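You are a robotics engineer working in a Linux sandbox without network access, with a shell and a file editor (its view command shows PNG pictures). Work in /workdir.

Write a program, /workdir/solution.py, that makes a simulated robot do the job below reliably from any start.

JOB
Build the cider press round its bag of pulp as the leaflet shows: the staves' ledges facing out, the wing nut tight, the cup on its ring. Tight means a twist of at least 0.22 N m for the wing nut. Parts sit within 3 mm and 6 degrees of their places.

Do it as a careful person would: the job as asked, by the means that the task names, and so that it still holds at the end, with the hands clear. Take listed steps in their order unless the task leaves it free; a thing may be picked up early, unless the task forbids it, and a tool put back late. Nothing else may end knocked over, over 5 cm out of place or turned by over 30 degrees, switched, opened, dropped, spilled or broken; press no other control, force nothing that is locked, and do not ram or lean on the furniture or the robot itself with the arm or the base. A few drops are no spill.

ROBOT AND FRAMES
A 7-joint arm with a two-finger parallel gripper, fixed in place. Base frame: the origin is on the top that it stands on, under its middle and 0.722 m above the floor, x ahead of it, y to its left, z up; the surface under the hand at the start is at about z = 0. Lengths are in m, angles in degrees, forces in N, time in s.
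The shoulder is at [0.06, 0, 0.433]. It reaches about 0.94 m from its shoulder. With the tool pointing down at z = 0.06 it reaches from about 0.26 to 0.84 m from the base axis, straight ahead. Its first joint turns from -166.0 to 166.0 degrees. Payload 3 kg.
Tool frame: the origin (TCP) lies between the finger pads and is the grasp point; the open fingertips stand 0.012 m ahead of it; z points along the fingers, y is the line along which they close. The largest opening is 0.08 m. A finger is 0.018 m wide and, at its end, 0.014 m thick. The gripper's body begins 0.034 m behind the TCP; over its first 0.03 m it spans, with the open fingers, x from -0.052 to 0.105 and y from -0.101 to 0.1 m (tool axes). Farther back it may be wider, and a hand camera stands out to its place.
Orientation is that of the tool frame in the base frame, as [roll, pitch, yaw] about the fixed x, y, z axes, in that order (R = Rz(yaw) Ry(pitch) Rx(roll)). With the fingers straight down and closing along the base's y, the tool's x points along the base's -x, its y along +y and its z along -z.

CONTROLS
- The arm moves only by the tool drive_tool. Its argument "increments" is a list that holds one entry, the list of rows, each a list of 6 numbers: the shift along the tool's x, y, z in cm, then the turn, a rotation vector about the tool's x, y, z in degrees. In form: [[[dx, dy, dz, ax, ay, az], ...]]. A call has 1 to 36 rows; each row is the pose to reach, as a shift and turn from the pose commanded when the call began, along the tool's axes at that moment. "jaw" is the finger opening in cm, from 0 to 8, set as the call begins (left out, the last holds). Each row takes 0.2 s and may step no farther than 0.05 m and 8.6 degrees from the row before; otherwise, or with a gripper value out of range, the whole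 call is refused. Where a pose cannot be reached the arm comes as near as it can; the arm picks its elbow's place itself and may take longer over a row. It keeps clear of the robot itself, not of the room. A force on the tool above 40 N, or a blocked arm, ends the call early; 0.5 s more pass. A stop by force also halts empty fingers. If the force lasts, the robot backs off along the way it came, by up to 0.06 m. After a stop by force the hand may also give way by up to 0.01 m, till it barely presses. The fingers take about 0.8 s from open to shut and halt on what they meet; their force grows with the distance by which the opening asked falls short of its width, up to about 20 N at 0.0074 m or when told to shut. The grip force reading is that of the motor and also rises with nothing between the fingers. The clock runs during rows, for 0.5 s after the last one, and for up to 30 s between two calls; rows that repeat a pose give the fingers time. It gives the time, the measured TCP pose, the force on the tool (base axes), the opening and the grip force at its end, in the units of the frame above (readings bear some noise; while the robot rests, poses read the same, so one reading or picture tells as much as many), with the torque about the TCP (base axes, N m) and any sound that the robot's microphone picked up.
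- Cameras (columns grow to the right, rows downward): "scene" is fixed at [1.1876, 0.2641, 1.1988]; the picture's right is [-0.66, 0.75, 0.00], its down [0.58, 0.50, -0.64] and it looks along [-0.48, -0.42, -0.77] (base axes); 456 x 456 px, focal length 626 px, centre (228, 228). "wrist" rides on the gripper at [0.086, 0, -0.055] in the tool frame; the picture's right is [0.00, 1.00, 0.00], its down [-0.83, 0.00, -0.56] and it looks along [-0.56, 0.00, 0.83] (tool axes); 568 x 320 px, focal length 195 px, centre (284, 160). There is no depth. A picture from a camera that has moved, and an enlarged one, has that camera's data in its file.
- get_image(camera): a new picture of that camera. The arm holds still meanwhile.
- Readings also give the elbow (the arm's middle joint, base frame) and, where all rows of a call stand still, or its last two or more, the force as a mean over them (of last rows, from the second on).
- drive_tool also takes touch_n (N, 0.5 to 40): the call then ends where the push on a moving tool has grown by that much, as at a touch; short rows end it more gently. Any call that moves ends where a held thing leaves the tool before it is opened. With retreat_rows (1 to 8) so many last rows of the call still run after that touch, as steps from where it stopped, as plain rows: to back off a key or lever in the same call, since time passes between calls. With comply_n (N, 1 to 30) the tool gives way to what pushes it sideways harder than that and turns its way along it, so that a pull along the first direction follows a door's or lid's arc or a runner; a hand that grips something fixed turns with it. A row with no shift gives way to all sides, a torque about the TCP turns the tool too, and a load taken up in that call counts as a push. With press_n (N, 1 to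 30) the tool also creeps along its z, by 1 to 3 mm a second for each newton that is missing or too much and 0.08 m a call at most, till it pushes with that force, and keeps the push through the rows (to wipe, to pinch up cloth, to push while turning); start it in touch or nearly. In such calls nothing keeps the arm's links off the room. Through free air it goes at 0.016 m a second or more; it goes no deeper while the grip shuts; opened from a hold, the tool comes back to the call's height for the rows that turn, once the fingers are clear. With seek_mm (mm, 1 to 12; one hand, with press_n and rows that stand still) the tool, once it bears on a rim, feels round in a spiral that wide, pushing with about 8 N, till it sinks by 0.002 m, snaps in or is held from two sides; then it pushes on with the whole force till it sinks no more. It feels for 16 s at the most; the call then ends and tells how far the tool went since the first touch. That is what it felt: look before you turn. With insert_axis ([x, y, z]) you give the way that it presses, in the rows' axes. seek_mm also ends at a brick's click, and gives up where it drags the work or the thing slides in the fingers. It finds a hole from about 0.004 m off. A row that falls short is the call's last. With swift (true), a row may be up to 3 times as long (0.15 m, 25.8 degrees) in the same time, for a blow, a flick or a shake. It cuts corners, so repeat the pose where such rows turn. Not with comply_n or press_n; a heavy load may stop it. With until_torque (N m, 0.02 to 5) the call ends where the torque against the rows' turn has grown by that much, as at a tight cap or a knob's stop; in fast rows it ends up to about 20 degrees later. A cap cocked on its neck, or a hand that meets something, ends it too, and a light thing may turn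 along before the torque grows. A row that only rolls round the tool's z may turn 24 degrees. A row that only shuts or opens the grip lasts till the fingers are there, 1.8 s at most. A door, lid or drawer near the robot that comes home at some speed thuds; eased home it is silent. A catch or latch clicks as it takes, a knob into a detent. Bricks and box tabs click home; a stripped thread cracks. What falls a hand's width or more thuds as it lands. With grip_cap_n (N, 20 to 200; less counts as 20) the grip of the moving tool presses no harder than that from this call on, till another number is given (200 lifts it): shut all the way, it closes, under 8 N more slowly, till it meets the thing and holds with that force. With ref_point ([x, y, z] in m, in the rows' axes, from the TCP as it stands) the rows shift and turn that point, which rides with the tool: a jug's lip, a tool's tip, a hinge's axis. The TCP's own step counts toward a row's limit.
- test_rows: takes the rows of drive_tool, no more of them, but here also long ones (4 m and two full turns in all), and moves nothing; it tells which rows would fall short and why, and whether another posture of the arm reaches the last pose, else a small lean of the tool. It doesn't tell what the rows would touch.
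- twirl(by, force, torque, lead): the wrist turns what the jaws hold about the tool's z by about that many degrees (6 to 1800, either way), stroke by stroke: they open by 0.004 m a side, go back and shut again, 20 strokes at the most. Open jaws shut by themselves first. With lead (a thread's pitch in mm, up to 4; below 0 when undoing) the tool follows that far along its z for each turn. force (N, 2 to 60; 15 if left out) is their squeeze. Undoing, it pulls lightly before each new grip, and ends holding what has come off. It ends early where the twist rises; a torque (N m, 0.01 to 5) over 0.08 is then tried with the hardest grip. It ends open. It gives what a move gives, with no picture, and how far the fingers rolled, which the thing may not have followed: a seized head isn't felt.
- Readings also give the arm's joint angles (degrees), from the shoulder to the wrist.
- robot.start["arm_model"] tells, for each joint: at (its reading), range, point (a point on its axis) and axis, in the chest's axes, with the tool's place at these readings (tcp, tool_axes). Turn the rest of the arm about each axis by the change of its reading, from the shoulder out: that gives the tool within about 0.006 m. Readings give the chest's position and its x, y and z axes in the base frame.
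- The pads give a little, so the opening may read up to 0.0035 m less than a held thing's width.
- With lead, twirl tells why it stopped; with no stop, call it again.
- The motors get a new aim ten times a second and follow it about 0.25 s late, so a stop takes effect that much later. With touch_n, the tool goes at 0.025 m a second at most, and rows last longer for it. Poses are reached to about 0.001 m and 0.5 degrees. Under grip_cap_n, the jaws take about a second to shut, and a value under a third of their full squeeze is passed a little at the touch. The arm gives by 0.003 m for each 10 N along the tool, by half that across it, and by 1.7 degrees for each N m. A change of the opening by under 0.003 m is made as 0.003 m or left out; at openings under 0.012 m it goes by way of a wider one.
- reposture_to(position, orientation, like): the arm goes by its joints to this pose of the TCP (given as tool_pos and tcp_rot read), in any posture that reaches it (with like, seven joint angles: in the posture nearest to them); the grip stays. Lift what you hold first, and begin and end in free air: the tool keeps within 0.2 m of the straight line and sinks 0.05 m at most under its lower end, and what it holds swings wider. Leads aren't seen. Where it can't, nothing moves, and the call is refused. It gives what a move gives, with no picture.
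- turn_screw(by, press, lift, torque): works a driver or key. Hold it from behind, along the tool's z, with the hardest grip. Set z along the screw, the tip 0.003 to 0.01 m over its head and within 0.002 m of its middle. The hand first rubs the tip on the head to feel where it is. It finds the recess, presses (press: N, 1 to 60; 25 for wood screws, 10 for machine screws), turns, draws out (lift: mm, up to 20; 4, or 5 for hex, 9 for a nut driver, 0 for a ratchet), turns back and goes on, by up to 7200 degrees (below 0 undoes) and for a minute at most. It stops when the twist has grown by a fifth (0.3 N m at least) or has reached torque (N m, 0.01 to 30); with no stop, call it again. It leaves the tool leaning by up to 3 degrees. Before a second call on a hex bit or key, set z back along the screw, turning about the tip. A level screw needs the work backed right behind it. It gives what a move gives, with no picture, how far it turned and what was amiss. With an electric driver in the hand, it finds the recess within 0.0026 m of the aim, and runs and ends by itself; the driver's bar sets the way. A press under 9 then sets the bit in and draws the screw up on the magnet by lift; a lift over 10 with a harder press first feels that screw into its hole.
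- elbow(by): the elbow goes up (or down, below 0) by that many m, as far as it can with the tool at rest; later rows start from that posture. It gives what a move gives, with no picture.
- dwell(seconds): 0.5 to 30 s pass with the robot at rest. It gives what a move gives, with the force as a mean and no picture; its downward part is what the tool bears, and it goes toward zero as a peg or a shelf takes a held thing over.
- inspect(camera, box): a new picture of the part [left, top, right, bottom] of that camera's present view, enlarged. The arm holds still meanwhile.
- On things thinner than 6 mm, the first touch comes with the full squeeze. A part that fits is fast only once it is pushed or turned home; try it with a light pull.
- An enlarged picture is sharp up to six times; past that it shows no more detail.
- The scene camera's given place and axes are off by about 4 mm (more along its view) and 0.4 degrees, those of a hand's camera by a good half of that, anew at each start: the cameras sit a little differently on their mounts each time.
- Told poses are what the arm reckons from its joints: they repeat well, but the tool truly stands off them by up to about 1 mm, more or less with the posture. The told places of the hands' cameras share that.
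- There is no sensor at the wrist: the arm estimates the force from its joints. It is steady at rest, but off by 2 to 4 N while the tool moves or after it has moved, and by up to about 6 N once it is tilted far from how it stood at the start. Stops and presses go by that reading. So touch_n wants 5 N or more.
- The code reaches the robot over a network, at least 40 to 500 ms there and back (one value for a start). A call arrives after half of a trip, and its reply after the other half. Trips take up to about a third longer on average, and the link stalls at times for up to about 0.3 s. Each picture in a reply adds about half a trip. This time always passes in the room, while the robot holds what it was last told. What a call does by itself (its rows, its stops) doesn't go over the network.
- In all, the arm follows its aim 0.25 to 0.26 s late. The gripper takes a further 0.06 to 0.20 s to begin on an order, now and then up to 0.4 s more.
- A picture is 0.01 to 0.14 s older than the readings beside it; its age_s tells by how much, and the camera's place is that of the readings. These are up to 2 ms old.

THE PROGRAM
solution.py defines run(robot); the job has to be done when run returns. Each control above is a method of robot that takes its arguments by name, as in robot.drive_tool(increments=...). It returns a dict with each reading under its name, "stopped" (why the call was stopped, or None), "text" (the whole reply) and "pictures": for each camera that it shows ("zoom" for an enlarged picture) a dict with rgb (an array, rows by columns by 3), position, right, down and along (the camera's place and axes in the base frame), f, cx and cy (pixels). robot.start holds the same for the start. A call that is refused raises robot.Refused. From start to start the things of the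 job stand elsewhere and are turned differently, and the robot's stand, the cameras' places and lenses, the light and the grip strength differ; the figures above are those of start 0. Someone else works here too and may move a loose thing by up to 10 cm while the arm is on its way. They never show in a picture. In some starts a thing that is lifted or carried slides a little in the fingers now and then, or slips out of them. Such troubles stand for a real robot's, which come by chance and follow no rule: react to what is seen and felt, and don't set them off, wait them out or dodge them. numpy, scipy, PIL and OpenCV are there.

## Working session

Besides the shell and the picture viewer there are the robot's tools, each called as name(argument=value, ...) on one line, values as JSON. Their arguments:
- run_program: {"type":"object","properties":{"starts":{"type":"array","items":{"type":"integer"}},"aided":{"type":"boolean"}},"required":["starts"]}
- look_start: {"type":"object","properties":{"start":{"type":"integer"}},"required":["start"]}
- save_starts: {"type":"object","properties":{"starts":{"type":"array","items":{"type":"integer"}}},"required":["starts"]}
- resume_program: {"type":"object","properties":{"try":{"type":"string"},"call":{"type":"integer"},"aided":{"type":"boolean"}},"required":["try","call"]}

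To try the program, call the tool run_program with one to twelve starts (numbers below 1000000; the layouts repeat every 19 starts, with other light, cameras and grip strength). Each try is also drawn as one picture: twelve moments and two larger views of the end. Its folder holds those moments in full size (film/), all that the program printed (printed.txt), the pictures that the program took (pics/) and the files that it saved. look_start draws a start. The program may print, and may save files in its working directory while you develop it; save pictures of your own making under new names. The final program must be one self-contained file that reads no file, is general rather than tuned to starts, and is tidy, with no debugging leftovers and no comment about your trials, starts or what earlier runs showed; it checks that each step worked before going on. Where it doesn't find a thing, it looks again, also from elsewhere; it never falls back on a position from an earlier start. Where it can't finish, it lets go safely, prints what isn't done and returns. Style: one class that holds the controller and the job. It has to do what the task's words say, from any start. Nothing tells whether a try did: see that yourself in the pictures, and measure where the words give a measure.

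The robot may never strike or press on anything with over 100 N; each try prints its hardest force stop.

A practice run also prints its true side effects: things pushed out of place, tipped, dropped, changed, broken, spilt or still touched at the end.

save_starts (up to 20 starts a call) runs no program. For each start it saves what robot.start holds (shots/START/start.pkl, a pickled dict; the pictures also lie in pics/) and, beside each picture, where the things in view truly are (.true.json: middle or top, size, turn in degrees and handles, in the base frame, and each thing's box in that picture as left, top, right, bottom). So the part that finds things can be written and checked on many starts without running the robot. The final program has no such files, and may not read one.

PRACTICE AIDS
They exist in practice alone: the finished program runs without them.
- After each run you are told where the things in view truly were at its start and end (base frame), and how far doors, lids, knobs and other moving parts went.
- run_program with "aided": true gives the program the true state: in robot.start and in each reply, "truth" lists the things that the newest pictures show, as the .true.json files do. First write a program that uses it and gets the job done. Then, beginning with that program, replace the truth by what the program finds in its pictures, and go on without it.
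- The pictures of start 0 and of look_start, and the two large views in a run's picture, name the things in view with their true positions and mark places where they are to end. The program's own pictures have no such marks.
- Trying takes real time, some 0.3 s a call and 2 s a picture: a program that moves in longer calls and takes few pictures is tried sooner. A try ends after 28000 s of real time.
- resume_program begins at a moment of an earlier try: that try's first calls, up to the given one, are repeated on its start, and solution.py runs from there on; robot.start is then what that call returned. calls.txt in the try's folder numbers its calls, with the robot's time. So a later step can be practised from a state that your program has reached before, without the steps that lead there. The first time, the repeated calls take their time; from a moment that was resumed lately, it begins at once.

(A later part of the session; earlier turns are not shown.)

```bash
cd /workdir; export OMP_NUM_THREADS=1 OPENBLAS_NUM_THREADS=1; tail -22 dev/p2_arm.py; python3 - <<'E'
import sys; sys.path.insert(0,'/workdir/dev')
from ed import *
s=open('/workdir/dev/p2_arm.py').read()
open('/workdir/dev/p2_arm.py','w').write(s.rstrip('\n')+'''


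def outreach(points):
    """How far points lie from the axis of the arm's first joint."""
    return np.linalg.norm((points - SHOULDER)[..., :2], axis=-1)
''')
sub('p6_control','''        reach = np.linalg.norm(spots[:, :2] - SHOULDER[:2], axis=1)
        spots = spots[(reach > 0.13) & (reach < 0.9)]''','''        spots = spots[(outreach(spots) > 0.13) & (outreach(spots) < 0.9)]''')
sub('p7_plan','''        reach = np.linalg.norm((spots - SHOULDER)[:, :2], axis=1)
        merit = room - 2 * np.maximum(border + 0.01 - room, 0) - 3 * (reach - 0.52) ** 2''','''        merit = room - 2 * np.maximum(border + 0.01 - room, 0) - 3 * (outreach(spots) - 0.52) ** 2''')
sub('p7_plan','max(0.28 - np.linalg.norm((at[:3, 3] - SHOULDER)[:2]), 0)','max(0.28 - outreach(at[:3, 3]), 0)')
sub('p7_plan','best = Record(grip=grip, pick=pick, drop=drop, goal=goal, cost=grip.cost + pick.cost + drop.cost)','best = Record(do=self.take, grip=grip, pick=pick, drop=drop, goal=goal, cost=grip.cost + pick.cost + drop.cost)')
sub('p7_plan','yield Record(goal=None, tools=','yield Record(do=self.drag, goal=None, tools=')
sub('p7_plan','''                    move = not shifted and self.plan_shift(thing, seat, clutter) or self.plan_drag(thing, clutter)
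''','''                    move = not shifted and self.plan_shift(thing, seat, clutter) or self.plan_drag(thing, clutter) or self.plan_rake(thing)
''')
s=open('/workdir/dev/p7_plan.py').read()
open('/workdir/dev/p7_plan.py','w').write(s.rstrip('\n')+'''

    def plan_rake(self, thing):
        """A move that draws a part in from beyond the fingers' reach, with the far side of the hoop let down behind it."""
        hoop, middle = next((t for t in self.loose() if t.name == "hoop" and t is not thing), None), middle_of(thing)
        if not hoop or outreach(middle) < 0.78:
            return None
        clutter, lone, inward = self.clutter(thing, hoop), make_clutter([thing]), bearing(SHOULDER - middle)
        steps = [motions[-1][:3, 3] for motions, turns in self.slides(thing.name, thing.pose, clutter) if motions and not turns]
        for step in sorted((step for step in steps if outreach(middle + step) < outreach(middle) - 0.02), key=lambda step: outreach(middle + step)):
            sites = []
            for yaw, nearer, lug in product(np.linspace(bearing(step), bearing(step) + (inward - bearing(step) + 180) % 360 - 180, 3), (0, 0.015, 0.03), (0, 180)):
                at = pose(middle * (X + Y) + nearer * heading(yaw)) @ turn(Z, yaw) @ turn(Y, -15) @ turn(Z, lug)
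                at = shift(z=sinking(make_thing("hoop", at), self.mat) + 0.002) @ at
                way = [pose(0.06 * Z + 0.02 * heading(yaw)) @ at, shift(z=0.03) @ at, at, pose(step + 0.03 * unit(step)) @ at]
                sites += [site(way[-1], [way])] * int(clearance(hoop.shape, at, lone) > 0.005)
            fetch = sites and self.best_move("hoop", site(hoop.pose), sites, clutter)
            if fetch:
                fetch.thing = hoop
                return Record(do=self.rake, goal=None, thing=thing, fetch=fetch, end=pose(step) @ thing.pose)
        return None
''')
sub('p8_job','self.take(move) if move.goal else self.drag(move)','move.do(move)')
sub('p8_job','''    def release(self, drop):''','''    def rake(self, move):
        """Takes the hoop, lets it down behind a part that lies too far out, and draws that in."""
        self.take(move.fetch)
        self.travel(move.fetch.drop.joints[-1])
        self.measure_held()
        start, above, behind, end = (at @ inverse(self.hold) for at in move.fetch.drop.way)
        self.move(start, above, stride=0.015)
        move.thing.lost = True
        if self.feel(behind, 0.003, 8) < 0.006:
            move.thing.pose = move.end
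            self.feel(pose((self.aim - behind)[:3, 3]) @ end, 0.004, 8)
        self.above = shift(z=0.1) @ self.aim
        self.move(self.above, stride=0.015)

    def release(self, drop):''')
sub('p8_job','''            self.above, expected = self.aim, bearing(nut.pose[:3, 0])
''','''            self.above, expected = self.aim, inverse(self.stand.pose) @ nut.pose
''')
sub('p8_job','''            low = (inverse(self.stand.pose) @ nut.pose)[2, 3] < NUT_LOW
            stalls = stalls + 1 if driven and 6 < (bearing(nut.pose[:3, 0]) - expected) % 180 < 160 else 0
            log("    lag", (bearing(nut.pose[:3, 0]) - expected + 20) % 180 - 20, low, stalls, wary)
''','''            seen = inverse(self.stand.pose) @ nut.pose
            low, lag = seen[2, 3] < NUT_LOW, (bearing(seen[:3, 0]) - bearing(expected[:3, 0])) % 180
            stalls = stalls + 1 if driven and 6 < lag < 160 else 0
            log("    lag", (lag + 20) % 180 - 20, low, stalls, wary)
''')
sub('p8_job','''[make_thing(nut.name, nut.pose @ turn(Z, lag)) for lag in range(0, 180, 15)]''','''[make_thing(nut.name, nut.pose @ turn(Z, a)) for a in range(0, 180, 15)]''')
sub('dbg','''    if not m.goal: log(''','''    if hasattr(m,'fetch'): log('== %.0f'%job.reply['time'],'RAKE',show(m.thing.pose),'to',show(m.end),'hoop',[show(a) for a in m.fetch.drop.way],'grip',show(m.fetch.grip.pose),m.fetch.drop.joints.round(),job.caution,'cpu %.0f'%time.process_time())
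    elif not m.goal: log(''')
E
cat > dev/t_rake.py <<'E'
import sys,time; sys.path.insert(0,'/workdir/dev')
from t_state import *
job=getjob('047_start136',7); job.reply={'time':0}; seat=LEAFLET[7]
th=job.candidates('stave',None)[0]; print(show(th.pose),outreach(middle_of(th)),carry(inverse(job.mat.pose),middle_of(th)))
t=time.time(); job.caution=1; m=job.plan_rake(th); print(time.time()-t)
if m:
    log_move(job,m,seat); cv2.imwrite('pics/sk.png',sketch(job,th,1200,.3))
    th.pose=m.end; t=time.time(); m=job.plan([th],next(s for s in LEAFLET if not job.occupant(s)),m); log_move(job,m,seat); print(time.time()-t)
E
python3 dev/t_rake.py
```

```text
    """Joint readings (roll, 4 branches, 7) that put the tool there; NaN where none do."""
    q7 = np.radians(rolls + READING_ZERO[6])
    wrist = tool @ inverse(FLANGE) @ spin(-q7) @ inverse(LINKS[6])
    u = np.einsum("nji,nj->ni", wrist[:, :3, :3], SHOULDER - wrist[:, :3, 3])
    upper, fore = complex(-ELBOW_OFFSET, -UPPER_ARM), complex(-ELBOW_OFFSET, FOREARM)
    with np.errstate(invalid="ignore"):
        bend = np.arccos((abs(upper) ** 2 + abs(fore) ** 2 - np.sum(u * u, 1)) / (2 * abs(upper) * abs(fore)))
        q4 = np.angle(upper) - np.angle(fore) + bend
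        v = upper * np.exp(-1j * q4) - fore
        lean = np.arcsin(u[:, 2] / v.real)
    answers = []
    for q5 in (lean, np.pi - lean):
        q6 = np.arctan2(v.imag, v.real * np.cos(q5)) - np.arctan2(u[:, 1], u[:, 0])
        below = LINKS[3] @ spin(q4) @ LINKS[4] @ spin(q5) @ LINKS[5] @ spin(q6)
        r = wrist[:, :3, :3] @ below[:, :3, :3].transpose(0, 2, 1)
        for side in (1, -1):
            answers.append(np.c_[np.arctan2(side * r[:, 1, 2], side * r[:, 0, 2]),
                                 side * np.arccos(np.clip(r[:, 2, 2], -1, 1)),
                                 np.arctan2(side * r[:, 2, 1], -side * r[:, 2, 0]), q4, q5, q6, q7])
    joints = (np.degrees(np.stack(answers, 1)) - READING_ZERO) * READING_SIGN
    joints[..., :6] = (joints[..., :6] + 180) % 360 - 180
    return joints
[839.6 489.5   6.5][-58.9 -90.    0. ] 0.922949075709144 [0.5  0.2  0.01]
0.11348986625671387
```

```bash
cd /workdir; export OMP_NUM_THREADS=1 OPENBLAS_NUM_THREADS=1; cat > /tmp/t.py <<'E'
import sys,time; sys.path.insert(0,'/workdir/dev')
from t_state import *
job=getjob('047_start136',7); th=job.candidates('stave',None)[0]
print(carry(inverse(job.mat.pose),SHOULDER),carry(inverse(job.mat.pose),corners_of(th)).round(3)[::6])
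cv2.imwrite('pics/sk.png',sketch(job,th,900,.35)); m=middle_of(th)
for mo,tu in job.slides('stave',th.pose,job.clutter(th)):
    if mo and not tu: print(len(mo),round(bearing(mo[-1][:3,3])),outreach(m+mo[-1][:3,3]).round(3))
E
python3 /tmp/t.py
```

```text
[-0.41  0.35  0.43] [[0.48 0.15 0.  ]
 [0.51 0.14 0.01]
 [0.5  0.25 0.  ]
 [0.53 0.24 0.  ]]
9 0 1.023
9 30 1.042
9 60 1.033
9 90 0.997
9 120 0.942
2 150 0.917
1 0 0.923
1 0 0.923
1 0 0.923
1 0 0.923
2 -60 0.922
9 -30 0.979
```

View /workdir/pics/sk.png

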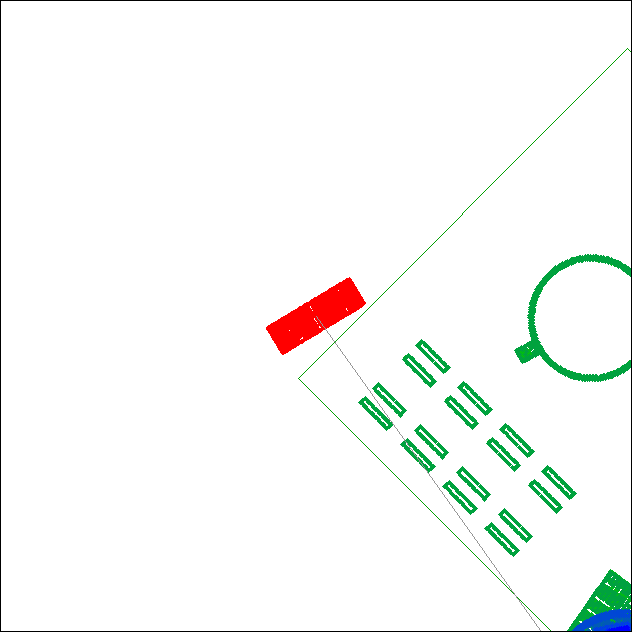

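```bash
cd /workdir; export OMP_NUM_THREADS=1 OPENBLAS_NUM_THREADS=1; python3 - <<'E'
import sys; sys.path.insert(0,'/workdir/dev')
from ed import *
sub('p7_plan',' or self.plan_drag(thing, clutter) or self.plan_rake(thing)',' or self.plan_drag(thing, clutter)')
sub('p7_plan','''        raise Impasse(f"there is no way to bring a {name} to its place")''','''        for self.caution, thing in product((1.0, 0.3), things):
            move = self.plan_rake(thing)
            if move:
                return move
        raise Impasse(f"there is no way to bring a {name} to its place")''')
cut('p7_plan','    def plan_rake(self, thing):',None,'''    def plan_rake(self, thing):
        """A move that draws a part in from beyond the fingers' reach, with the far side of the hoop let down behind it."""
        hoop, middle = next((t for t in self.loose() if t.name == "hoop" and t is not thing), None), middle_of(thing)
        if not hoop or outreach(middle) < 0.7:
            return None
        clutter, lone = self.clutter(thing, hoop), make_clutter([thing])
        steps = [motions[-1][:3, 3] for motions, turns in self.slides(thing.name, thing.pose, clutter) if motions and not turns]
        for step in sorted(steps, key=lambda step: outreach(middle + step)):
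            if outreach(middle + step) > outreach(middle) - 0.02:
                break
            sites = []
            for yaw, ahead in product(range(0, 360, 30), (0.03, 0.015, 0)):
                at = pose(middle * (X + Y) + ahead * unit(step)) @ turn(Z, bearing(step)) @ turn(Y, -15) @ turn(Z, yaw)
                at = shift(z=sinking(make_thing("hoop", at), self.mat) + 0.002) @ at
                way = [pose(0.06 * Z + 0.02 * unit(step)) @ at, shift(z=0.03) @ at, at, pose(step + (0.04 - ahead) * unit(step)) @ at]
                sites += [site(way[-1], [way])] * int(clearance(hoop.shape, at, lone) > 0.005)
            fetch = sites and self.best_move("hoop", site(hoop.pose), sites, clutter)
            if fetch:
                fetch.thing = hoop
                return Record(do=self.rake, goal=None, thing=thing, fetch=fetch, end=pose(step) @ thing.pose)
        return None
''')
E
cat > dev/t_rake.py <<'E'
import sys,time; sys.path.insert(0,'/workdir/dev')
from t_state import *
rng=np.random.default_rng(1)
for run in ('047_start136','047_start139','047_start138','047_start142'):
    job=getjob(run,7); job.reply={'time':0}; seat=next(s for s in LEAFLET if not job.occupant(s))
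    th=job.candidates('stave',None)[0]; n=0
    while n<6:
        p=SHOULDER*(X+Y)+rng.uniform(.85,.94)*heading(bearing(carry(job.mat.pose,np.array([.45,rng.uniform(-.15,.45),0]))-SHOULDER))
        th.pose=pose(p+ground(job.mat,p)*Z)@turn(Z,rng.uniform(0,360))@resting(th.shape,turn(Y,-90))
        if on_brink(th,job.mat) or any(overlap(th,o) for o in job.others(th)): continue
        n+=1; t=time.time(); job.caution=1; m=job.plan_rake(th)
        print(run[9:],outreach(p).round(3),carry(inverse(job.mat.pose),p)[:2],m and (outreach(carry(m.end,th.shape.centre)).round(3),m.fetch.cost.round(1),m.fetch.grip.width),round(time.time()-t,1))
E
python3 dev/t_rake.py
cat > dev/x_rake.py <<'E'


def _raketest(job):
    job.take_stock()
    th=max((t for t in job.loose() if t.name=='stave' and t.pose[2,2]<.5),key=lambda t:outreach(middle_of(t)))
    job.caution=1.0; m=job.plan_rake(th); log('rake?',show(th.pose),bool(m))
    if m:
        log_move(job,m,LEAFLET[0]); m.do(m); job.deliver(None,LEAFLET[0]); job.recover(); log('raked to',show(th.pose))
    raise Impasse('test over')
CiderPress.build=_raketest
E
```

```text
Still running in the background as job /tmp/bash_jobs.1000/dfb8ee3c6bb2 (pid 5957).
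```

```bash
kill -- -$(cat /tmp/bash_jobs.1000/dfb8ee3c6bb2/pid); cat /tmp/bash_jobs.1000/dfb8ee3c6bb2/stdout | tail -30; cat /tmp/bash_jobs.1000/dfb8ee3c6bb2/stderr | tail; cd /workdir; ls dev/x_rake.py; grep -n "^def overlap" -A12 dev/p5_find.py
```

```text
146:def overlap(a, b, depth=MM):
147-    """Whether two things would cut into each other by more than the depth."""
148-    for one, other in ((a, b), (b, a)):
149-        points = carry(inverse(other.pose) @ one.pose, one.shape.core)
150-        points = points[((points > other.shape.low) & (points < other.shape.high)).all(1) & (other.name != "mat" or points[:, 2] > 0.012)]
151-        if np.sum(depth_in(other.shape, points).min(1, initial=0.0) < -depth) > 0.04 * min(len(a.shape.core), len(b.shape.core)):
152-            return True
153-    return False
154-
155-
156-def on_brink(thing, mat):
157-    """Whether the thing lies over the mat's edge or the rack, where it may be tilted."""
158-    corners = carry(thing.pose, thing.shape.corners)ls: cannot access 'dev/x_rake.py': No such file or directory
```

```bash
cd /workdir; export OMP_NUM_THREADS=1 OPENBLAS_NUM_THREADS=1; sed -i 's/    while n<6:/    for _ in range(200):\n        if n>=6: break/' dev/t_rake.py; timeout 200 python3 -u dev/t_rake.py
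cat > dev/x_rake.py <<'E'


def _raketest(job):
    job.take_stock()
    th=max((t for t in job.loose() if t.name=='stave' and t.pose[2,2]<.5),key=lambda t:outreach(middle_of(t)))
    job.caution=1.0; m=job.plan_rake(th); log('rake?',show(th.pose),bool(m))
    if m:
        log_move(job,m,LEAFLET[0]); m.do(m); job.deliver(None,LEAFLET[0]); job.recover(); log('raked to',show(th.pose))
    raise Impasse('test over')
CiderPress.build=_raketest
E
```

```text
136 0.896 [0.49 0.42] (0.863, 6.6, 0.014) 95.3
136 0.852 [0.45 0.3 ] (0.767, 6.0, 0.014) 57.7
```

```bash
cd /workdir; export OMP_NUM_THREADS=1 OPENBLAS_NUM_THREADS=1; python3 - <<'E'
import sys; sys.path.insert(0,'/workdir/dev')
from ed import *
cut('p7_plan','    def plan_rake(self, thing):',None,'''    def plan_rake(self, thing):
        """A move that draws a part in from beyond the fingers' reach, with the far side of the hoop let down behind it."""
        hoop, middle = next((t for t in self.loose() if t.name == "hoop" and t is not thing), None), middle_of(thing)
        if not hoop or outreach(middle) < 0.7:
            return None
        clutter, lone = self.clutter(thing, hoop), make_clutter([thing])
        steps = [motions[-1][:3, 3] for motions, turns in self.slides(thing.name, thing.pose, clutter) if motions and not turns]
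        for step, ahead in product(sorted(steps, key=lambda step: outreach(middle + step)), (0.03, 0.015, 0)):
            if outreach(middle + step) > outreach(middle) - 0.02:
                break
            along, sites = unit(step), []
            for yaw in bearing(SHOULDER - middle) - bearing(step) + np.array([0, -30, 30, 180, 150, 210]):
                at = pose(middle * (X + Y) + ahead * along) @ turn(Z, bearing(step)) @ turn(Y, -15) @ turn(Z, yaw)
                at = shift(z=sinking(make_thing("hoop", at), self.mat) + 0.002) @ at
                way = [pose(0.06 * Z + 0.02 * along) @ at, shift(z=0.03) @ at, at, pose(step + (0.04 - ahead) * along) @ at]
                sites += [site(way[-1], [way])] * int(clearance(hoop.shape, at, lone) > 0.005)
            fetch = sites and self.best_move("hoop", site(hoop.pose), sites, clutter)
            if fetch:
                return Record(do=self.rake, goal=None, thing=thing, fetch=Record(**vars(fetch), thing=hoop), end=pose(step) @ thing.pose)
        return None
''')
E
sed -i 's/n>=6/n>=4/' dev/t_rake.py; timeout 400 python3 -u dev/t_rake.py
```

```text
136 0.896 [0.49 0.42] (0.863, 6.6, 0.014) 55.0
136 0.852 [0.45 0.3 ] (0.767, 6.0, 0.014) 28.7
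136 0.88 [0.47 0.32] (0.796, 6.2, 0.014) 26.3
136 0.891 [ 0.39 -0.04] (0.826, 6.5, 0.014) 49.9
139 0.868 [0.41 0.02] (0.789, 6.3, 0.014) 38.8
139 0.937 [0.54 0.28] None 25.7
139 0.92 [0.51 0.21] None 0.2
139 0.863 [0.46 0.34] (0.762, 6.2, 0.014) 29.5
138 0.867 [ 0.4  -0.07] (0.809, 7.3, 0.014) 88.6
138 0.928 [0.59 0.37] None 37.3
```

```bash
cd /workdir; export OMP_NUM_THREADS=1 OPENBLAS_NUM_THREADS=1; ps aux --sort=-%cpu | head -3 | cut -c1-150; python3 - <<'E'
import sys; sys.path.insert(0,'/workdir/dev')
from ed import *
sub('p7_plan','clutter, lone = self.clutter(thing, hoop), make_clutter([thing])','clutter, lone, start = self.clutter(thing, hoop), make_clutter([thing]), site(hoop.pose)')
sub('p7_plan','self.best_move("hoop", site(hoop.pose), sites, clutter)','self.best_move("hoop", start, sites, clutter)')
E
sed -i "s/n>=4/n>=1/; s/for run in (.*):/for run in ('047_start136',):/" dev/t_rake.py; timeout 300 python3 -m cProfile -s cumtime dev/t_rake.py | head -24 | cut -c1-150
```

```text
USER       PID %CPU %MEM    VSZ   RSS TTY      STAT START   TIME COMMAND
root         1  0.9  0.3  65532 13076 ?        S<Ll 07:37   1:47 /process_api --firecracker-init --addr 0.0.0.0:2024 --max-ws-buffer-size 32768 --bloc
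136 0.896 [0.49 0.42] (0.863, 6.6, 0.014) 43.6
         8572153 function calls (8556639 primitive calls) in 45.807 seconds

   Ordered by: cumulative time

   ncalls  tottime  percall  cumtime  percall filename:lineno(function)
    397/1    0.004    0.000   45.808   45.808 {built-in method builtins.exec}
        1    0.001    0.001   45.808   45.808 t_rake.py:1(<module>)
        1    0.003    0.003   43.619   43.619 _cat.py:1703(plan_rake)
        5    0.006    0.001   43.295    8.659 _cat.py:1484(best_move)
     3140    0.035    0.000   43.237    0.014 _cat.py:1478(served)
     1828    0.125    0.000   43.156    0.024 _cat.py:1428(station)
    29571    0.661    0.000   34.832    0.001 _cat.py:195(clearance)
    59097   15.255    0.000   31.636    0.001 _cat.py:190(gaps_to)
     1067    0.008    0.000   25.521    0.024 _cat.py:1467(lifts_clear)
     1105    0.013    0.000   23.972    0.022 {built-in method builtins.all}
    13051    0.030    0.000   23.959    0.002 _cat.py:1469(<genexpr>)
   302102   15.234    0.000   15.234    0.000 {method 'reduce' of 'numpy.ufunc' objects}
    68198    0.118    0.000   13.584    0.000 {method 'max' of 'numpy.ndarray' objects}
    68461    0.057    0.000   13.466    0.000 _methods.py:41(_amax)
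    16268    0.247    0.000   10.712    0.001 _cat.py:1281(hand_room)
12200/11576    0.021    0.000    7.393    0.001 {built-in method builtins.any}
    11975    0.052    0.000    7.366    0.001 _cat.py:1447(<genexpr>)
     2567    0.151    0.000    5.076    0.002 _cat.py:1296(postures)
```

```bash
cd /workdir; export OMP_NUM_THREADS=1 OPENBLAS_NUM_THREADS=1; python3 dev/build.py x_rake
```

```text
2383 lines
```

run_program(starts=[140,142,143], aided=true)

```text
start 140: the program ran to its end; ended at 84 s after 48 calls; force stops 0; side effects: none; picture: runs/048_start140/film.png
truly, at the start (base frame, m): press stand middle [0.349, 0.124, 0.119], turned -153.0 degrees; stave middle [0.744, 0.32, 0.062], turned -99.0 degrees; stave middle [0.509, 0.303, 0.062], turned 143.0 degrees; stave middle [0.49, 0.04, 0.062], turned 36.0 degrees; stave middle [0.537, 0.458, 0.007], turned -149.0 degrees; stave middle [0.698, 0.364, 0.062], turned -131.0 degrees; stave middle [0.529, 0.014, 0.062], turned -32.0 degrees; stave middle [0.673, 0.257, 0.062], turned -56.0 degrees; stave middle [0.523, 0.075, 0.062], turned 97.0 degrees; hoop middle [0.76, 0.129, 0.017], turned 5.0 degrees; half plate middle [0.24, -0.058, 0.023], turned -135.0 degrees; half plate middle [0.182, -0.115, 0.023], turned -135.0 degrees; packing block middle [0.417, -0.101, 0.019], turned 3.0 degrees; packing block middle [0.331, -0.222, 0.019], turned -30.0 degrees; iron disc middle [0.105, -0.164, 0.015], turned -135.0 degrees; enamel cup middle [0.156, -0.25, 0.027], turned -34.0 degrees
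truly, at the end (base frame, m): press stand middle [0.349, 0.124, 0.119], turned -153.0 degrees; stave middle [0.744, 0.32, 0.062], turned -99.0 degrees; stave middle [0.509, 0.303, 0.062], turned 143.0 degrees; stave middle [0.49, 0.04, 0.062], turned 36.0 degrees; stave middle [0.537, 0.458, 0.007], turned -149.0 degrees; stave middle [0.698, 0.364, 0.062], turned -131.0 degrees; stave middle [0.529, 0.014, 0.062], turned -32.0 degrees; stave middle [0.673, 0.257, 0.062], turned -56.0 degrees; stave middle [0.523, 0.075, 0.062], turned 97.0 degrees; hoop middle [0.76, 0.129, 0.017], turned 5.0 degrees; half plate middle [0.24, -0.058, 0.023], turned -135.0 degrees; half plate middle [0.182, -0.115, 0.023], turned -135.0 degrees; packing block middle [0.417, -0.101, 0.019], turned 3.0 degrees; packing block middle [0.331, -0.222, 0.019], turned -30.0 degrees; iron disc middle [0.105, -0.164, 0.015], turned -135.0 degrees
Stopped: test over.
Not done: stave not in its place, stave not in its place, stave not in its place, stave not in its place, stave not in its place, stave not in its place, stave not in its place, stave not in its place, hoop not in its place, half plate not in its place, half plate not in its place, block not in its place, block not in its place, disc not in its place, wing nut not in its place, cup not in its place, wing nut not tight.

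start 142: the program ran to its end; ended at 190 s after 118 calls; force stops 0; side effects: none; picture: runs/048_start142/film.png
truly, at the start (base frame, m): press stand middle [0.375, -0.047, 0.12], turned -134.0 degrees; stave middle [0.356, 0.263, 0.016], turned -50.0 degrees; stave middle [0.415, 0.136, 0.062], turned 51.0 degrees; stave middle [0.742, 0.371, 0.007], turned -66.0 degrees; stave middle [0.532, 0.008, 0.062], turned -51.0 degrees; stave middle [0.597, 0.376, 0.062], turned -38.0 degrees; stave middle [0.464, 0.266, 0.062], turned -121.0 degrees; stave middle [0.483, 0.4, 0.007], turned 3.0 degrees; stave middle [0.373, 0.17, 0.062], turned 100.0 degrees; hoop middle [0.697, 0.121, 0.017], turned 22.0 degrees; half plate middle [0.31, 0.129, 0.023], turned 14.0 degrees; half plate middle [0.121, -0.183, 0.023], turned -134.0 degrees; packing block middle [0.381, -0.227, 0.019], turned -136.0 degrees; packing block middle [0.206, -0.009, 0.019], turned 105.0 degrees; iron disc middle [0.037, -0.364, 0.015], turned 141.0 degrees; enamel cup middle [0.092, -0.314, 0.027], turned -56.0 degrees
truly, at the end (base frame, m): press stand middle [0.375, -0.047, 0.12], turned -134.0 degrees; stave middle [0.356, 0.263, 0.016], turned -50.0 degrees; stave middle [0.415, 0.136, 0.062], turned 51.0 degrees; stave middle [0.635, 0.432, 0.007], turned -38.0 degrees; stave middle [0.532, 0.008, 0.062], turned -51.0 degrees; stave middle [0.587, 0.371, 0.062], turned -33.0 degrees; stave middle [0.464, 0.266, 0.062], turned -121.0 degrees; stave middle [0.483, 0.4, 0.007], turned 3.0 degrees; stave middle [0.373, 0.17, 0.062], turned 100.0 degrees; hoop middle [0.673, 0.115, 0.017], turned 120.0 degrees; half plate middle [0.31, 0.129, 0.023],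 turned 14.0 degrees; half plate middle [0.121, -0.183, 0.023], turned -134.0 degrees; packing block middle [0.381, -0.227, 0.019], turned -136.0 degrees; iron disc middle [0.037, -0.364, 0.015], turned 141.0 degrees; enamel cup middle [0.092, -0.314, 0.027], turned -56.0 degrees; wing nut middle [0.182, -0.379, 0.022], turned -125.0 degrees
Stopped: test over.
Not done: stave not in its place, stave not in its place, stave not in its place, stave not in its place, stave not in its place, stave not in its place, stave not in its place, stave not in its place, hoop not in its place, half plate not in its place, half plate not in its place, block not in its place, block not in its place, disc not in its place, wing nut not in its place, cup not in its place, wing nut not tight.

start 143: the program ran to its end; ended at 209 s after 103 calls; force stops 0; side effects: none; picture: runs/048_start143/film.png
truly, at the start (base frame, m): press stand middle [0.301, 0.333, 0.12], turned -89.0 degrees; stave middle [0.071, 0.777, 0.007], turned 74.0 degrees; stave middle [0.252, 0.684, 0.062], turned 19.0 degrees; stave middle [0.448, 0.606, 0.062], turned -80.0 degrees; stave middle [0.213, 0.507, 0.062], turned -5.0 degrees; stave middle [0.205, 0.79, 0.062], turned 61.0 degrees; stave middle [0.169, 0.435, 0.062], turned -49.0 degrees; stave middle [0.081, 0.346, 0.007], turned 119.0 degrees; stave middle [0.159, 0.236, 0.062], turned 163.0 degrees; hoop middle [0.357, 0.626, 0.017], turned -89.0 degrees; half plate middle [0.213, 0.14, 0.023], turned -89.0 degrees; half plate middle [0.214, 0.058, 0.023], turned -89.0 degrees; packing block middle [0.424, 0.267, 0.019], turned -102.0 degrees; packing block middle [0.145, 0.327, 0.019], turned 25.0 degrees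; iron disc middle [0.195, -0.031, 0.015], turned -89.0 degrees; enamel cup middle [0.372, 0.068, 0.027], turned 93.0 degrees
truly, at the end (base frame, m): press stand middle [0.301, 0.333, 0.12], turned -89.0 degrees; stave middle [0.079, 0.666, 0.007], turned 91.0 degrees; stave middle [0.252, 0.684, 0.062], turned 19.0 degrees; stave middle [0.448, 0.606, 0.062], turned -80.0 degrees; stave middle [0.213, 0.507, 0.062], turned -5.0 degrees; stave middle [0.205, 0.79, 0.062], turned 61.0 degrees; stave middle [0.169, 0.435, 0.062], turned -49.0 degrees; stave middle [0.081, 0.346, 0.007], turned 119.0 degrees; stave middle [0.159, 0.236, 0.062], turned 163.0 degrees; hoop middle [0.002, 0.534, 0.008], turned -90.0 degrees; half plate middle [0.213, 0.14, 0.023], turned -89.0 degrees; packing block middle [0.424, 0.267, 0.019], turned -102.0 degrees; packing block middle [0.145, 0.327, 0.019], turned 25.0 degrees; enamel cup middle [0.372, 0.068, 0.027], turned 93.0 degrees; wing nut middle [0.359, -0.09, 0.022], turned 105.0 degrees
Stopped: test over.
Not done: stave not in its place, stave not in its place, stave not in its place, stave not in its place, stave not in its place, stave not in its place, stave not in its place, stave not in its place, hoop not in its place, half plate not in its place, half plate not in its place, block not in its place, block not in its place, disc not in its place, wing nut not in its place, cup not in its place, wing nut not tight.
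```

```bash
cd /workdir; for s in 140 142 143; do sed -n '/^rake?/,/^Stopped/p' runs/048_start$s/log.txt | grep -v "view \|swing off\|round\|^stave\|likeness" | cut -c1-260; done
```

```text
rake? [564.4 412.1   6.5][-121.4   90.     0. ] False
Stopped: test over.
rake? [693.2 350.5   6.5][-156.4  -90.     0. ] True
== 112 RAKE [693.2 350.5   6.5][-156.4  -90.     0. ] to [589.2 410.5   6.5][-156.4  -90.     0. ] hoop ['[723.9 381.6  83.3][ 7.3 13.1 -0.5]', '[741.2 371.6  53.3][ 7.3 13.1 -0.5]', '[741.2 371.6  23.3][ 7.3 13.1 -0.5]', '[602.7 451.6  23.3][ 7.3 13.1 -0.5]']
 [  33.   61.   12.   81.    5.   44. -204.]
 [  14.   81.   33.   48.  -23.   64. -204.]
 [  14.   76.   31.   53.  -20.   64. -204.]
 [  15.   68.   26.   62.  -13.   61. -204.]] 1.0 cpu 45
  confirm hoop [695.7 121.7   9. ][   0.     0.  -158.3] moved [0.0009, 0.58] support 0.77 137.49
  confirm hoop [695.8 121.3   9. ][   0.     0.  -157.9] moved [0.0005, 0.39] support 0.72 252.81
  feel None short [ 0.1  -0.51 -0.4 ] force [-0.4 -1.1  0.7]
  gripped 0.0038 0.005 43.1 [-0.5 -0.6  1.1]
  held hoop change [  0.39  -0.32  -0.14  -0.33  -5.5  -15.34] support [0.86, 0.88] 90.24 0.0038
  held hoop change [ 0.06 -0.01  0.06 -3.78 -2.2   2.74] support [0.81, 0.83] 91.98 0.0038
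  feel None short [ 0.04 -0.46  1.07] force [-2.4 -1.4 -0.9]
  feel None short [-0.2  -1.66  0.87] force [-0.1 -0.5 -0.9]
  drop stage caution 1.0 room 0.02 [  17.   56.   -0.   98.   -1.   26. -162.]
  held hoop change [ 0.07 -0.03 -0.09 -1.05  2.68 -0.44] support [0.83, 0.86] 91.94 0.0038
  feel None short [-0.72 -1.11  1.07] force [-0.9 -0.3 -0.5]
  feel stopped in row 9: TOUCH short [-0.12 -0.21  4.17] force [-0.7 -1.2  0.8]
  confirm hoop [673.3 116.    9. ][  0.    0.  -57.7] moved [0.0013, 2.09] support 0.69 120.52
  search stave 4 [['[653.4 457.2   4.2][ 45.8  89.5 -82.1]', 0.8]]
  confirm stave [654.  456.9   5.5][-91.9 -89.4 143.7] moved [0.0014, 179.7] support 0.86 106.54
raked to [654.  456.9   5.5][-91.9 -89.4 143.7]
Stopped: test over.
rake? [120.2 762.9   6.5][-16. -90.   0.] True
== 97 RAKE [120.2 762.9   6.5][-16. -90.   0.] to [120.2 642.9   6.5][-16. -90.   0.] hoop ['[ 69.7 742.3  85.3][-0.2 15.  89.3]', '[ 69.7 762.3  55.3][-0.2 15.  89.3]', '[ 69.7 762.3  25.3][-0.2 15.  89.3]', '[ 69.7 617.3  25.3][-0.2 15.  89.3]'] grip [-80.  
 [  89.   42.   -0.  119.   -0.   24. -180.]
 [  90.   59.   -0.   82.    0.   44. -180.]
 [  90.   56.   -0.   84.    0.   46. -180.]
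 [  90.   49.   -0.   92.    0.   45. -180.]] 1.0 cpu 56
  confirm hoop [355.6 626.3   9. ][ 0.   0.  91.7] moved [0.0009, 1.21] support 0.76 70.75
  confirm hoop [355.5 626.4   9. ][ 0.   0.  91.8] moved [0.0001, 0.17] support 0.75 142.78
  feel None short [-0.32  0.96  0.7 ] force [0.7 1.3 0.5]
  gripped 0.0138 0.014 39.9 [1.3 1.1 0.7]
  held hoop change [ 1.99 -0.04  1.59  2.3  43.28  5.55] support [0.62, 0.87] 88.0 0.0138
  held hoop change [ 0.02 -0.    0.05 -1.97 -0.34  0.58] support [0.83, 0.82] 88.0 0.0138
  feel None short [-0.29  0.88  1.58] force [ 0.1 -0.2  1.9]
  feel None short [-0.39  0.78  1.58] force [0.7 1.7 0.4]
  drop stage caution 1.0 room 0.02 [  99.   44.   -1.  138.    2.  -10. -174.]
  held hoop change [ 1.09  0.27  0.49 -2.57 51.96  0.83] support [0.61, 0.86] 88.0 0.0138
  feel None short [-0.86  0.46  1.37] force [0.8 0.3 0.2]
  feel None short [-0.76  0.86  2.07] force [0.2 1.4 2.4]
  confirm hoop [  0.5 533.9   0. ][ 0.   0.  91.3] moved [0.0026, 1.3] support 0.64 100.44
  search stave 4 [['[130.7 668.    4.2][-135.2   86.4   45.7]', 0.67]]
  close look stave 4 [['[130.4 667.1   6.5][  0.8 -90.    0. ]', 0.73]]
  confirm stave [130.9 667.1   6.5][  0.8 -90.    0. ] moved [0.0005, 0.0123] support 0.74 143.62
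raked to [130.9 667.1   6.5][  0.8 -90.    0. ]
Stopped: test over.
```

View /workdir/runs/048_start142/film.png

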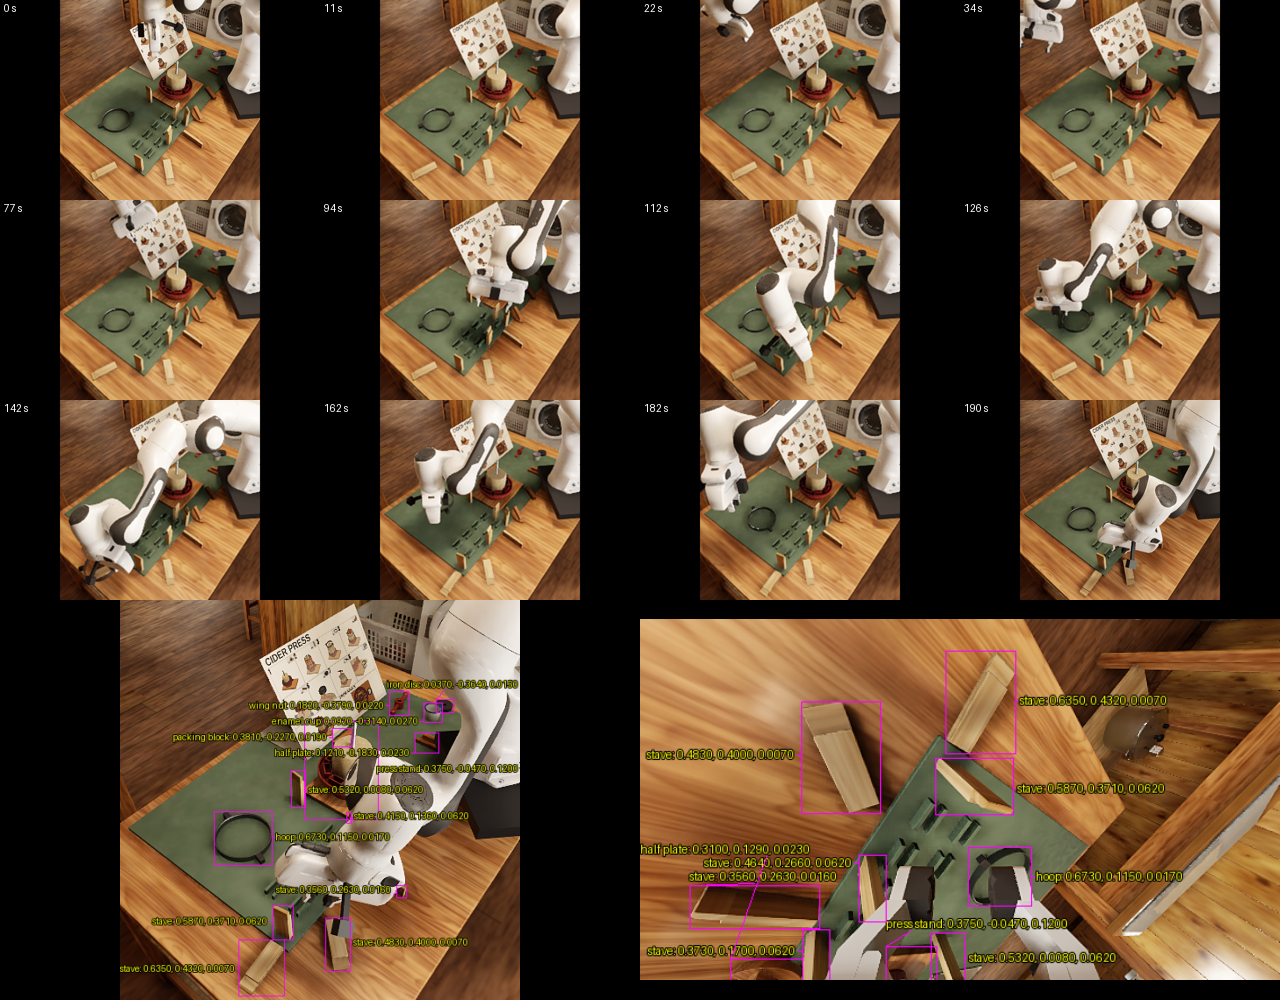

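```bash
cd /workdir; export OMP_NUM_THREADS=1 OPENBLAS_NUM_THREADS=1; python3 - <<'E'
import sys; sys.path.insert(0,'/workdir/dev')
from ed import *
sub('p7_plan','''        for toward, speed, twist in product(range(0, 360, 30), (0.015, 0.005), (0,) if name in ROUND else (0, -12, 12)):''','''        bearings = bearing(self.mat.pose[:3, 0]) + np.arange(0, 360, 30)
        for toward, speed, twist in product(bearings, (0.015, 0.005), (0,) if name in ROUND else (0, -12, 12)):''')
cut('p7_plan','    def plan_rake(self, thing):',None,'''    def steps_inward(self, thing, clutter):
        """The free, straight shifts of a part that bring it nearer, if need be by one more of them; the best first."""
        def steps(at):
            return [motion[:3, 3] for motions, turns in self.slides(thing.name, at, clutter) if not turns for motion in motions[::-4]]

        middle = middle_of(thing)
        options = [(0.75 * outreach(middle + step + [0 * step, *steps(pose(step) @ thing.pose)]).min() + 0.25 * outreach(middle + step), step)
                   for step in steps(thing.pose) if np.linalg.norm(step) > 0.02]
        return [step for distance, step in sorted(options, key=lambda option: option[0])[:6] if distance < outreach(middle) - 0.03]

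    def plan_rake(self, thing):
        """A move that draws a part in from beyond the fingers' reach, with one side of the hoop let down behind it."""
        hoop, middle = next((t for t in self.loose() if t.name == "hoop" and t is not thing), None), middle_of(thing)
        if not hoop or outreach(middle) < 0.7:
            return None
        clutter, lone, start = self.clutter(thing, hoop), make_clutter([thing]), site(hoop.pose)
        for step, ahead in product(self.steps_inward(thing, clutter), (0.03, 0.015, 0)):
            along, sites = unit(step), []
            for yaw in bearing(SHOULDER - middle) - bearing(step) + np.array([0, -30, 30, 180, 150, 210]):
                at = pose(middle * (X + Y) + ahead * along) @ turn(Z, bearing(step)) @ turn(Y, -15) @ turn(Z, yaw)
                at = shift(z=sinking(make_thing("hoop", at), self.mat) + 0.002) @ at
                way = [pose(0.06 * Z + 0.02 * along) @ at, shift(z=0.03) @ at, at, pose(step + (0.04 - ahead) * along) @ at]
                if min(clearance(hoop.shape, at, lone), clearance(hoop.shape, way[-1], clutter)) > 0.005:
                    sites.append(site(way[-1], [way]))
            fetch = sites and self.best_move("hoop", start, sites, clutter)
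            if fetch:
                return Record(do=self.rake, goal=None, thing=thing, fetch=Record(**vars(fetch), thing=hoop), end=pose(step) @ thing.pose)
        return None
''')
E
cat > /tmp/t.py <<'E'
import sys,time; sys.path.insert(0,'/workdir/dev')
from t_state import *
job=getjob('047_start136',7); job.reply={'time':0}; seat=LEAFLET[7]
th=job.candidates('stave',None)[0]
for k in range(2):
  print(job.steps_inward(th,job.clutter(th)))
  t=time.time(); job.caution=1; m=job.plan_rake(th); print(time.time()-t)
  if not m: break
  log_move(job,m,seat); th.pose=m.end; print(outreach(middle_of(th)))
E
timeout 500 python3 -u /tmp/t.py | cut -c1-330
```

```text
[array([-0.08,  0.08,  0.  ]), array([-0.03,  0.12,  0.  ])]
6.176458358764648
```

```bash
cd /workdir; export OMP_NUM_THREADS=1 OPENBLAS_NUM_THREADS=1; cat > /tmp/t.py <<'E'
import sys,time; sys.path.insert(0,'/workdir/dev')
from t_state import *
job=getjob('047_start136',7); job.reply={'time':0}; seat=LEAFLET[7]; self=job
thing=job.candidates('stave',None)[0]; hoop=next(t for t in job.loose() if t.name=='hoop'); middle=middle_of(thing)
clutter, lone = self.clutter(thing, hoop), make_clutter([thing])
for step,ahead in product(job.steps_inward(thing,clutter),(0.015,0)):
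  along=unit(step)
  for yaw in bearing(SHOULDER - middle) - bearing(step) + np.array([0, -30, 30]):
    at = pose(middle * (X + Y) + ahead * along) @ turn(Z, bearing(step)) @ turn(Y, -15) @ turn(Z, yaw)
    at = shift(z=sinking(make_thing("hoop", at), self.mat) + 0.002) @ at
    end=pose(step + (0.04 - ahead) * along) @ at
    G_=[g for g in grips_for('hoop') if (at@g.pose)[2,2]<-.45]
    print(step,ahead,round(yaw),'low',carry(at,hoop.shape.skin)[:,2].min().round(3),'lone %.4f end %.4f'%(clearance(hoop.shape, at, lone),clearance(hoop.shape,end,clutter)),'ik at',sum(len(job.postures(at@g.pose))>0 for g in G_),'ik end',sum(len(job.postures(end@g.pose))>0 for g in G_),'both',sum(len(job.postures(at@g.pose,end@g.pose))>0 for g in G_))
E
timeout 500 python3 -u /tmp/t.py | cut -c1-330
```

```text
[-0.08  0.08  0.  ] 0.015 -280 low 0.008 lone -0.0014 end 0.0200 ik at 28 ik end 40 both 24
[-0.08  0.08  0.  ] 0.015 -310 low 0.008 lone -0.0014 end 0.0200 ik at 24 ik end 24 both 22
[-0.08  0.08  0.  ] 0.015 -250 low 0.008 lone -0.0014 end 0.0200 ik at 0 ik end 20 both 0
[-0.08  0.08  0.  ] 0 -280 low 0.008 lone 0.0067 end 0.0200 ik at 26 ik end 40 both 24
[-0.08  0.08  0.  ] 0 -310 low 0.008 lone 0.0067 end 0.0200 ik at 20 ik end 24 both 20
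[-0.08  0.08  0.  ] 0 -250 low 0.008 lone 0.0067 end 0.0200 ik at 0 ik end 20 both 0
[-0.03  0.12  0.  ] 0.015 -250 low 0.01 lone -0.0012 end 0.0200 ik at 16 ik end 0 both 0
[-0.03  0.12  0.  ] 0.015 -280 low 0.01 lone -0.0012 end 0.0200 ik at 6 ik end 0 both 0
[-0.03  0.12  0.  ] 0.015 -220 low 0.011 lone -0.0005 end 0.0200 ik at 0 ik end 0 both 0
[-0.03  0.12  0.  ] 0 -250 low 0.011 lone 0.0067 end 0.0200 ik at 18 ik end 0 both 0
[-0.03  0.12  0.  ] 0 -280 low 0.011 lone 0.0067 end 0.0200 ik at 23 ik end 0 both 0
[-0.03  0.12  0.  ] 0 -220 low 0.011 lone 0.0067 end 0.0200 ik at 0 ik end 0 both 0
```

```bash
cd /workdir; export OMP_NUM_THREADS=1 OPENBLAS_NUM_THREADS=1; python3 - <<'E'
import sys; sys.path.insert(0,'/workdir/dev')
from ed import *
sub('p7_plan','''            fetch = sites and self.best_move("hoop", start, sites, clutter)
''','''            fetch = sites and (self.best_move("hoop", start, sites, clutter) or self.chain("hoop", start, [stages, sites], clutter))
''')
sub('p7_plan','''        for step, ahead in product(self.steps_inward''','''        stages = self.stages(hoop, None, self.free_spot(hoop, self.clutter(hoop)), UPRIGHT)
        for step, ahead in product(self.steps_inward''')
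sub('p8_job','''        """Takes the hoop, lets it down behind a part that lies too far out, and draws that in."""
        self.take(move.fetch)
''','''        """Lets the hoop down behind a part that lies too far out and draws that in, or first sets the hoop down more handily."""
        self.take(move.fetch)
        if not move.fetch.goal.ways:
            self.deliver(move.fetch.goal, None)
            return
''')
E
cat > /tmp/t.py <<'E'
import sys,time; sys.path.insert(0,'/workdir/dev')
from t_state import *
job=getjob('047_start136',7); job.reply={'time':0}; seat=LEAFLET[7]
th=job.candidates('stave',None)[0]
for k in range(3):
  t=time.time(); job.caution=1; m=job.plan_rake(th); print(time.time()-t)
  if not m: break
  print(show(m.fetch.grip.pose),show(m.fetch.goal.pose),m.fetch.cost)
  if m.fetch.goal.ways: th.pose=m.end; print('raked',outreach(middle_of(th)))
  else: m.fetch.thing.pose=m.fetch.goal.pose
E
timeout 550 python3 -u /tmp/t.py | cut -c1-330
```

```text
10.24883484840393
[ 0.  66.9 17. ][180.   0. 180.] [431.8 456.4   0. ][  0.   0. 120.] 6.336461896874373
5.96753191947937
[83.  0. 17.][-180.  -30. -180.] [699.2 647.5  25.5][ -14.8   -2.5 -144.3] 6.336461896874373
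raked 0.9105569223404725
80.12571263313293
[83.  0. 17.][-180.  -30. -180.] [656.9 548.5  25.3][   0.6  -15.  -137.2] 5.679470942490358
raked 0.8506035017606366
```

```bash
cd /workdir; export OMP_NUM_THREADS=1 OPENBLAS_NUM_THREADS=1; tools/res.sh 047_start136 7; echo "_only(job,7)" >> dev/resume.txt; tail -3 runs/047_start136/calls.txt | cut -c1-120
```

```text
2407 lines
runs/047_start136 time 572.7
341 572.7 s drive_tool
341 572.7 s drive_tool
342 573.0 s inspect
343 573.4 s inspect
```

resume_program(try="runs/047_start136", call=343)

```text
start 136: the program ran to its end; ended at 846 s after 83 calls; force stops 0; side effects: none; picture: runs/049_start136/film.png
truly, at the start (base frame, m): press stand middle [0.376, 0.208, 0.117], turned 145.0 degrees; stave middle [0.712, 0.418, 0.062], turned -50.0 degrees; stave middle [0.637, 0.179, 0.062], turned 83.0 degrees; stave middle [0.585, 0.059, 0.062], turned 49.0 degrees; stave middle [0.64, 0.039, 0.062], turned 38.0 degrees; stave middle [0.841, 0.412, 0.062], turned -3.0 degrees; stave middle [0.807, 0.457, 0.062], turned -65.0 degrees; stave middle [0.585, 0.486, 0.016], turned -147.0 degrees; stave middle [0.563, 0.14, 0.062], turned 16.0 degrees; hoop middle [0.812, 0.228, 0.017], turned -62.0 degrees; half plate middle [0.329, 0.033, 0.023], turned -135.0 degrees; half plate middle [0.517, -0.018, 0.023], turned 55.0 degrees; packing block middle [0.383, -0.043, 0.019], turned -135.0 degrees; packing block middle [0.394, -0.158, 0.019], turned 47.0 degrees; enamel cup middle [0.262, -0.065, 0.027], turned 177.0 degrees; wing nut middle [0.286, -0.264, 0.022], turned -137.0 degrees
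truly, at the end (base frame, m): press stand middle [0.375, 0.209, 0.117], turned 145.0 degrees; stave middle [0.348, 0.228, 0.123], turned -125.0 degrees; stave middle [0.363, 0.143, 0.125], turned -35.0 degrees; stave middle [0.432, 0.243, 0.125], turned 145.0 degrees; stave middle [0.447, 0.158, 0.128], turned 55.0 degrees; stave middle [0.84, 0.352, 0.016], turned 0.0 degrees; stave middle [0.896, 0.414, 0.014], turned 15.0 degrees; stave middle [0.457, 0.204, 0.126], turned 100.0 degrees; stave middle [0.338, 0.182, 0.124], turned -79.0 degrees; hoop middle [0.447, 0.443, 0.008], turned -60.0 degrees; half plate middle [0.517, -0.018, 0.023], turned 55.0 degrees; packing block middle [0.383, -0.043, 0.019], turned -135.0 degrees; packing block middle [0.394, -0.158, 0.019], turned 47.0 degrees; iron disc middle [0.191, -0.194, 0.015], turned 61.0 degrees; enamel cup middle [0.262, -0.065, 0.027], turned 177.0 degrees; wing nut middle [0.286, -0.264, 0.022], turned -137.0 degrees
Setback: the hoop slid in the fingers.
Stopped: there is no way to bring a stave to its place.
Not done: stave not in its place, hoop not in its place, half plate not in its place, half plate not in its place, block not in its place, block not in its place, disc not in its place, wing nut not in its place, cup not in its place, wing nut not tight.
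```

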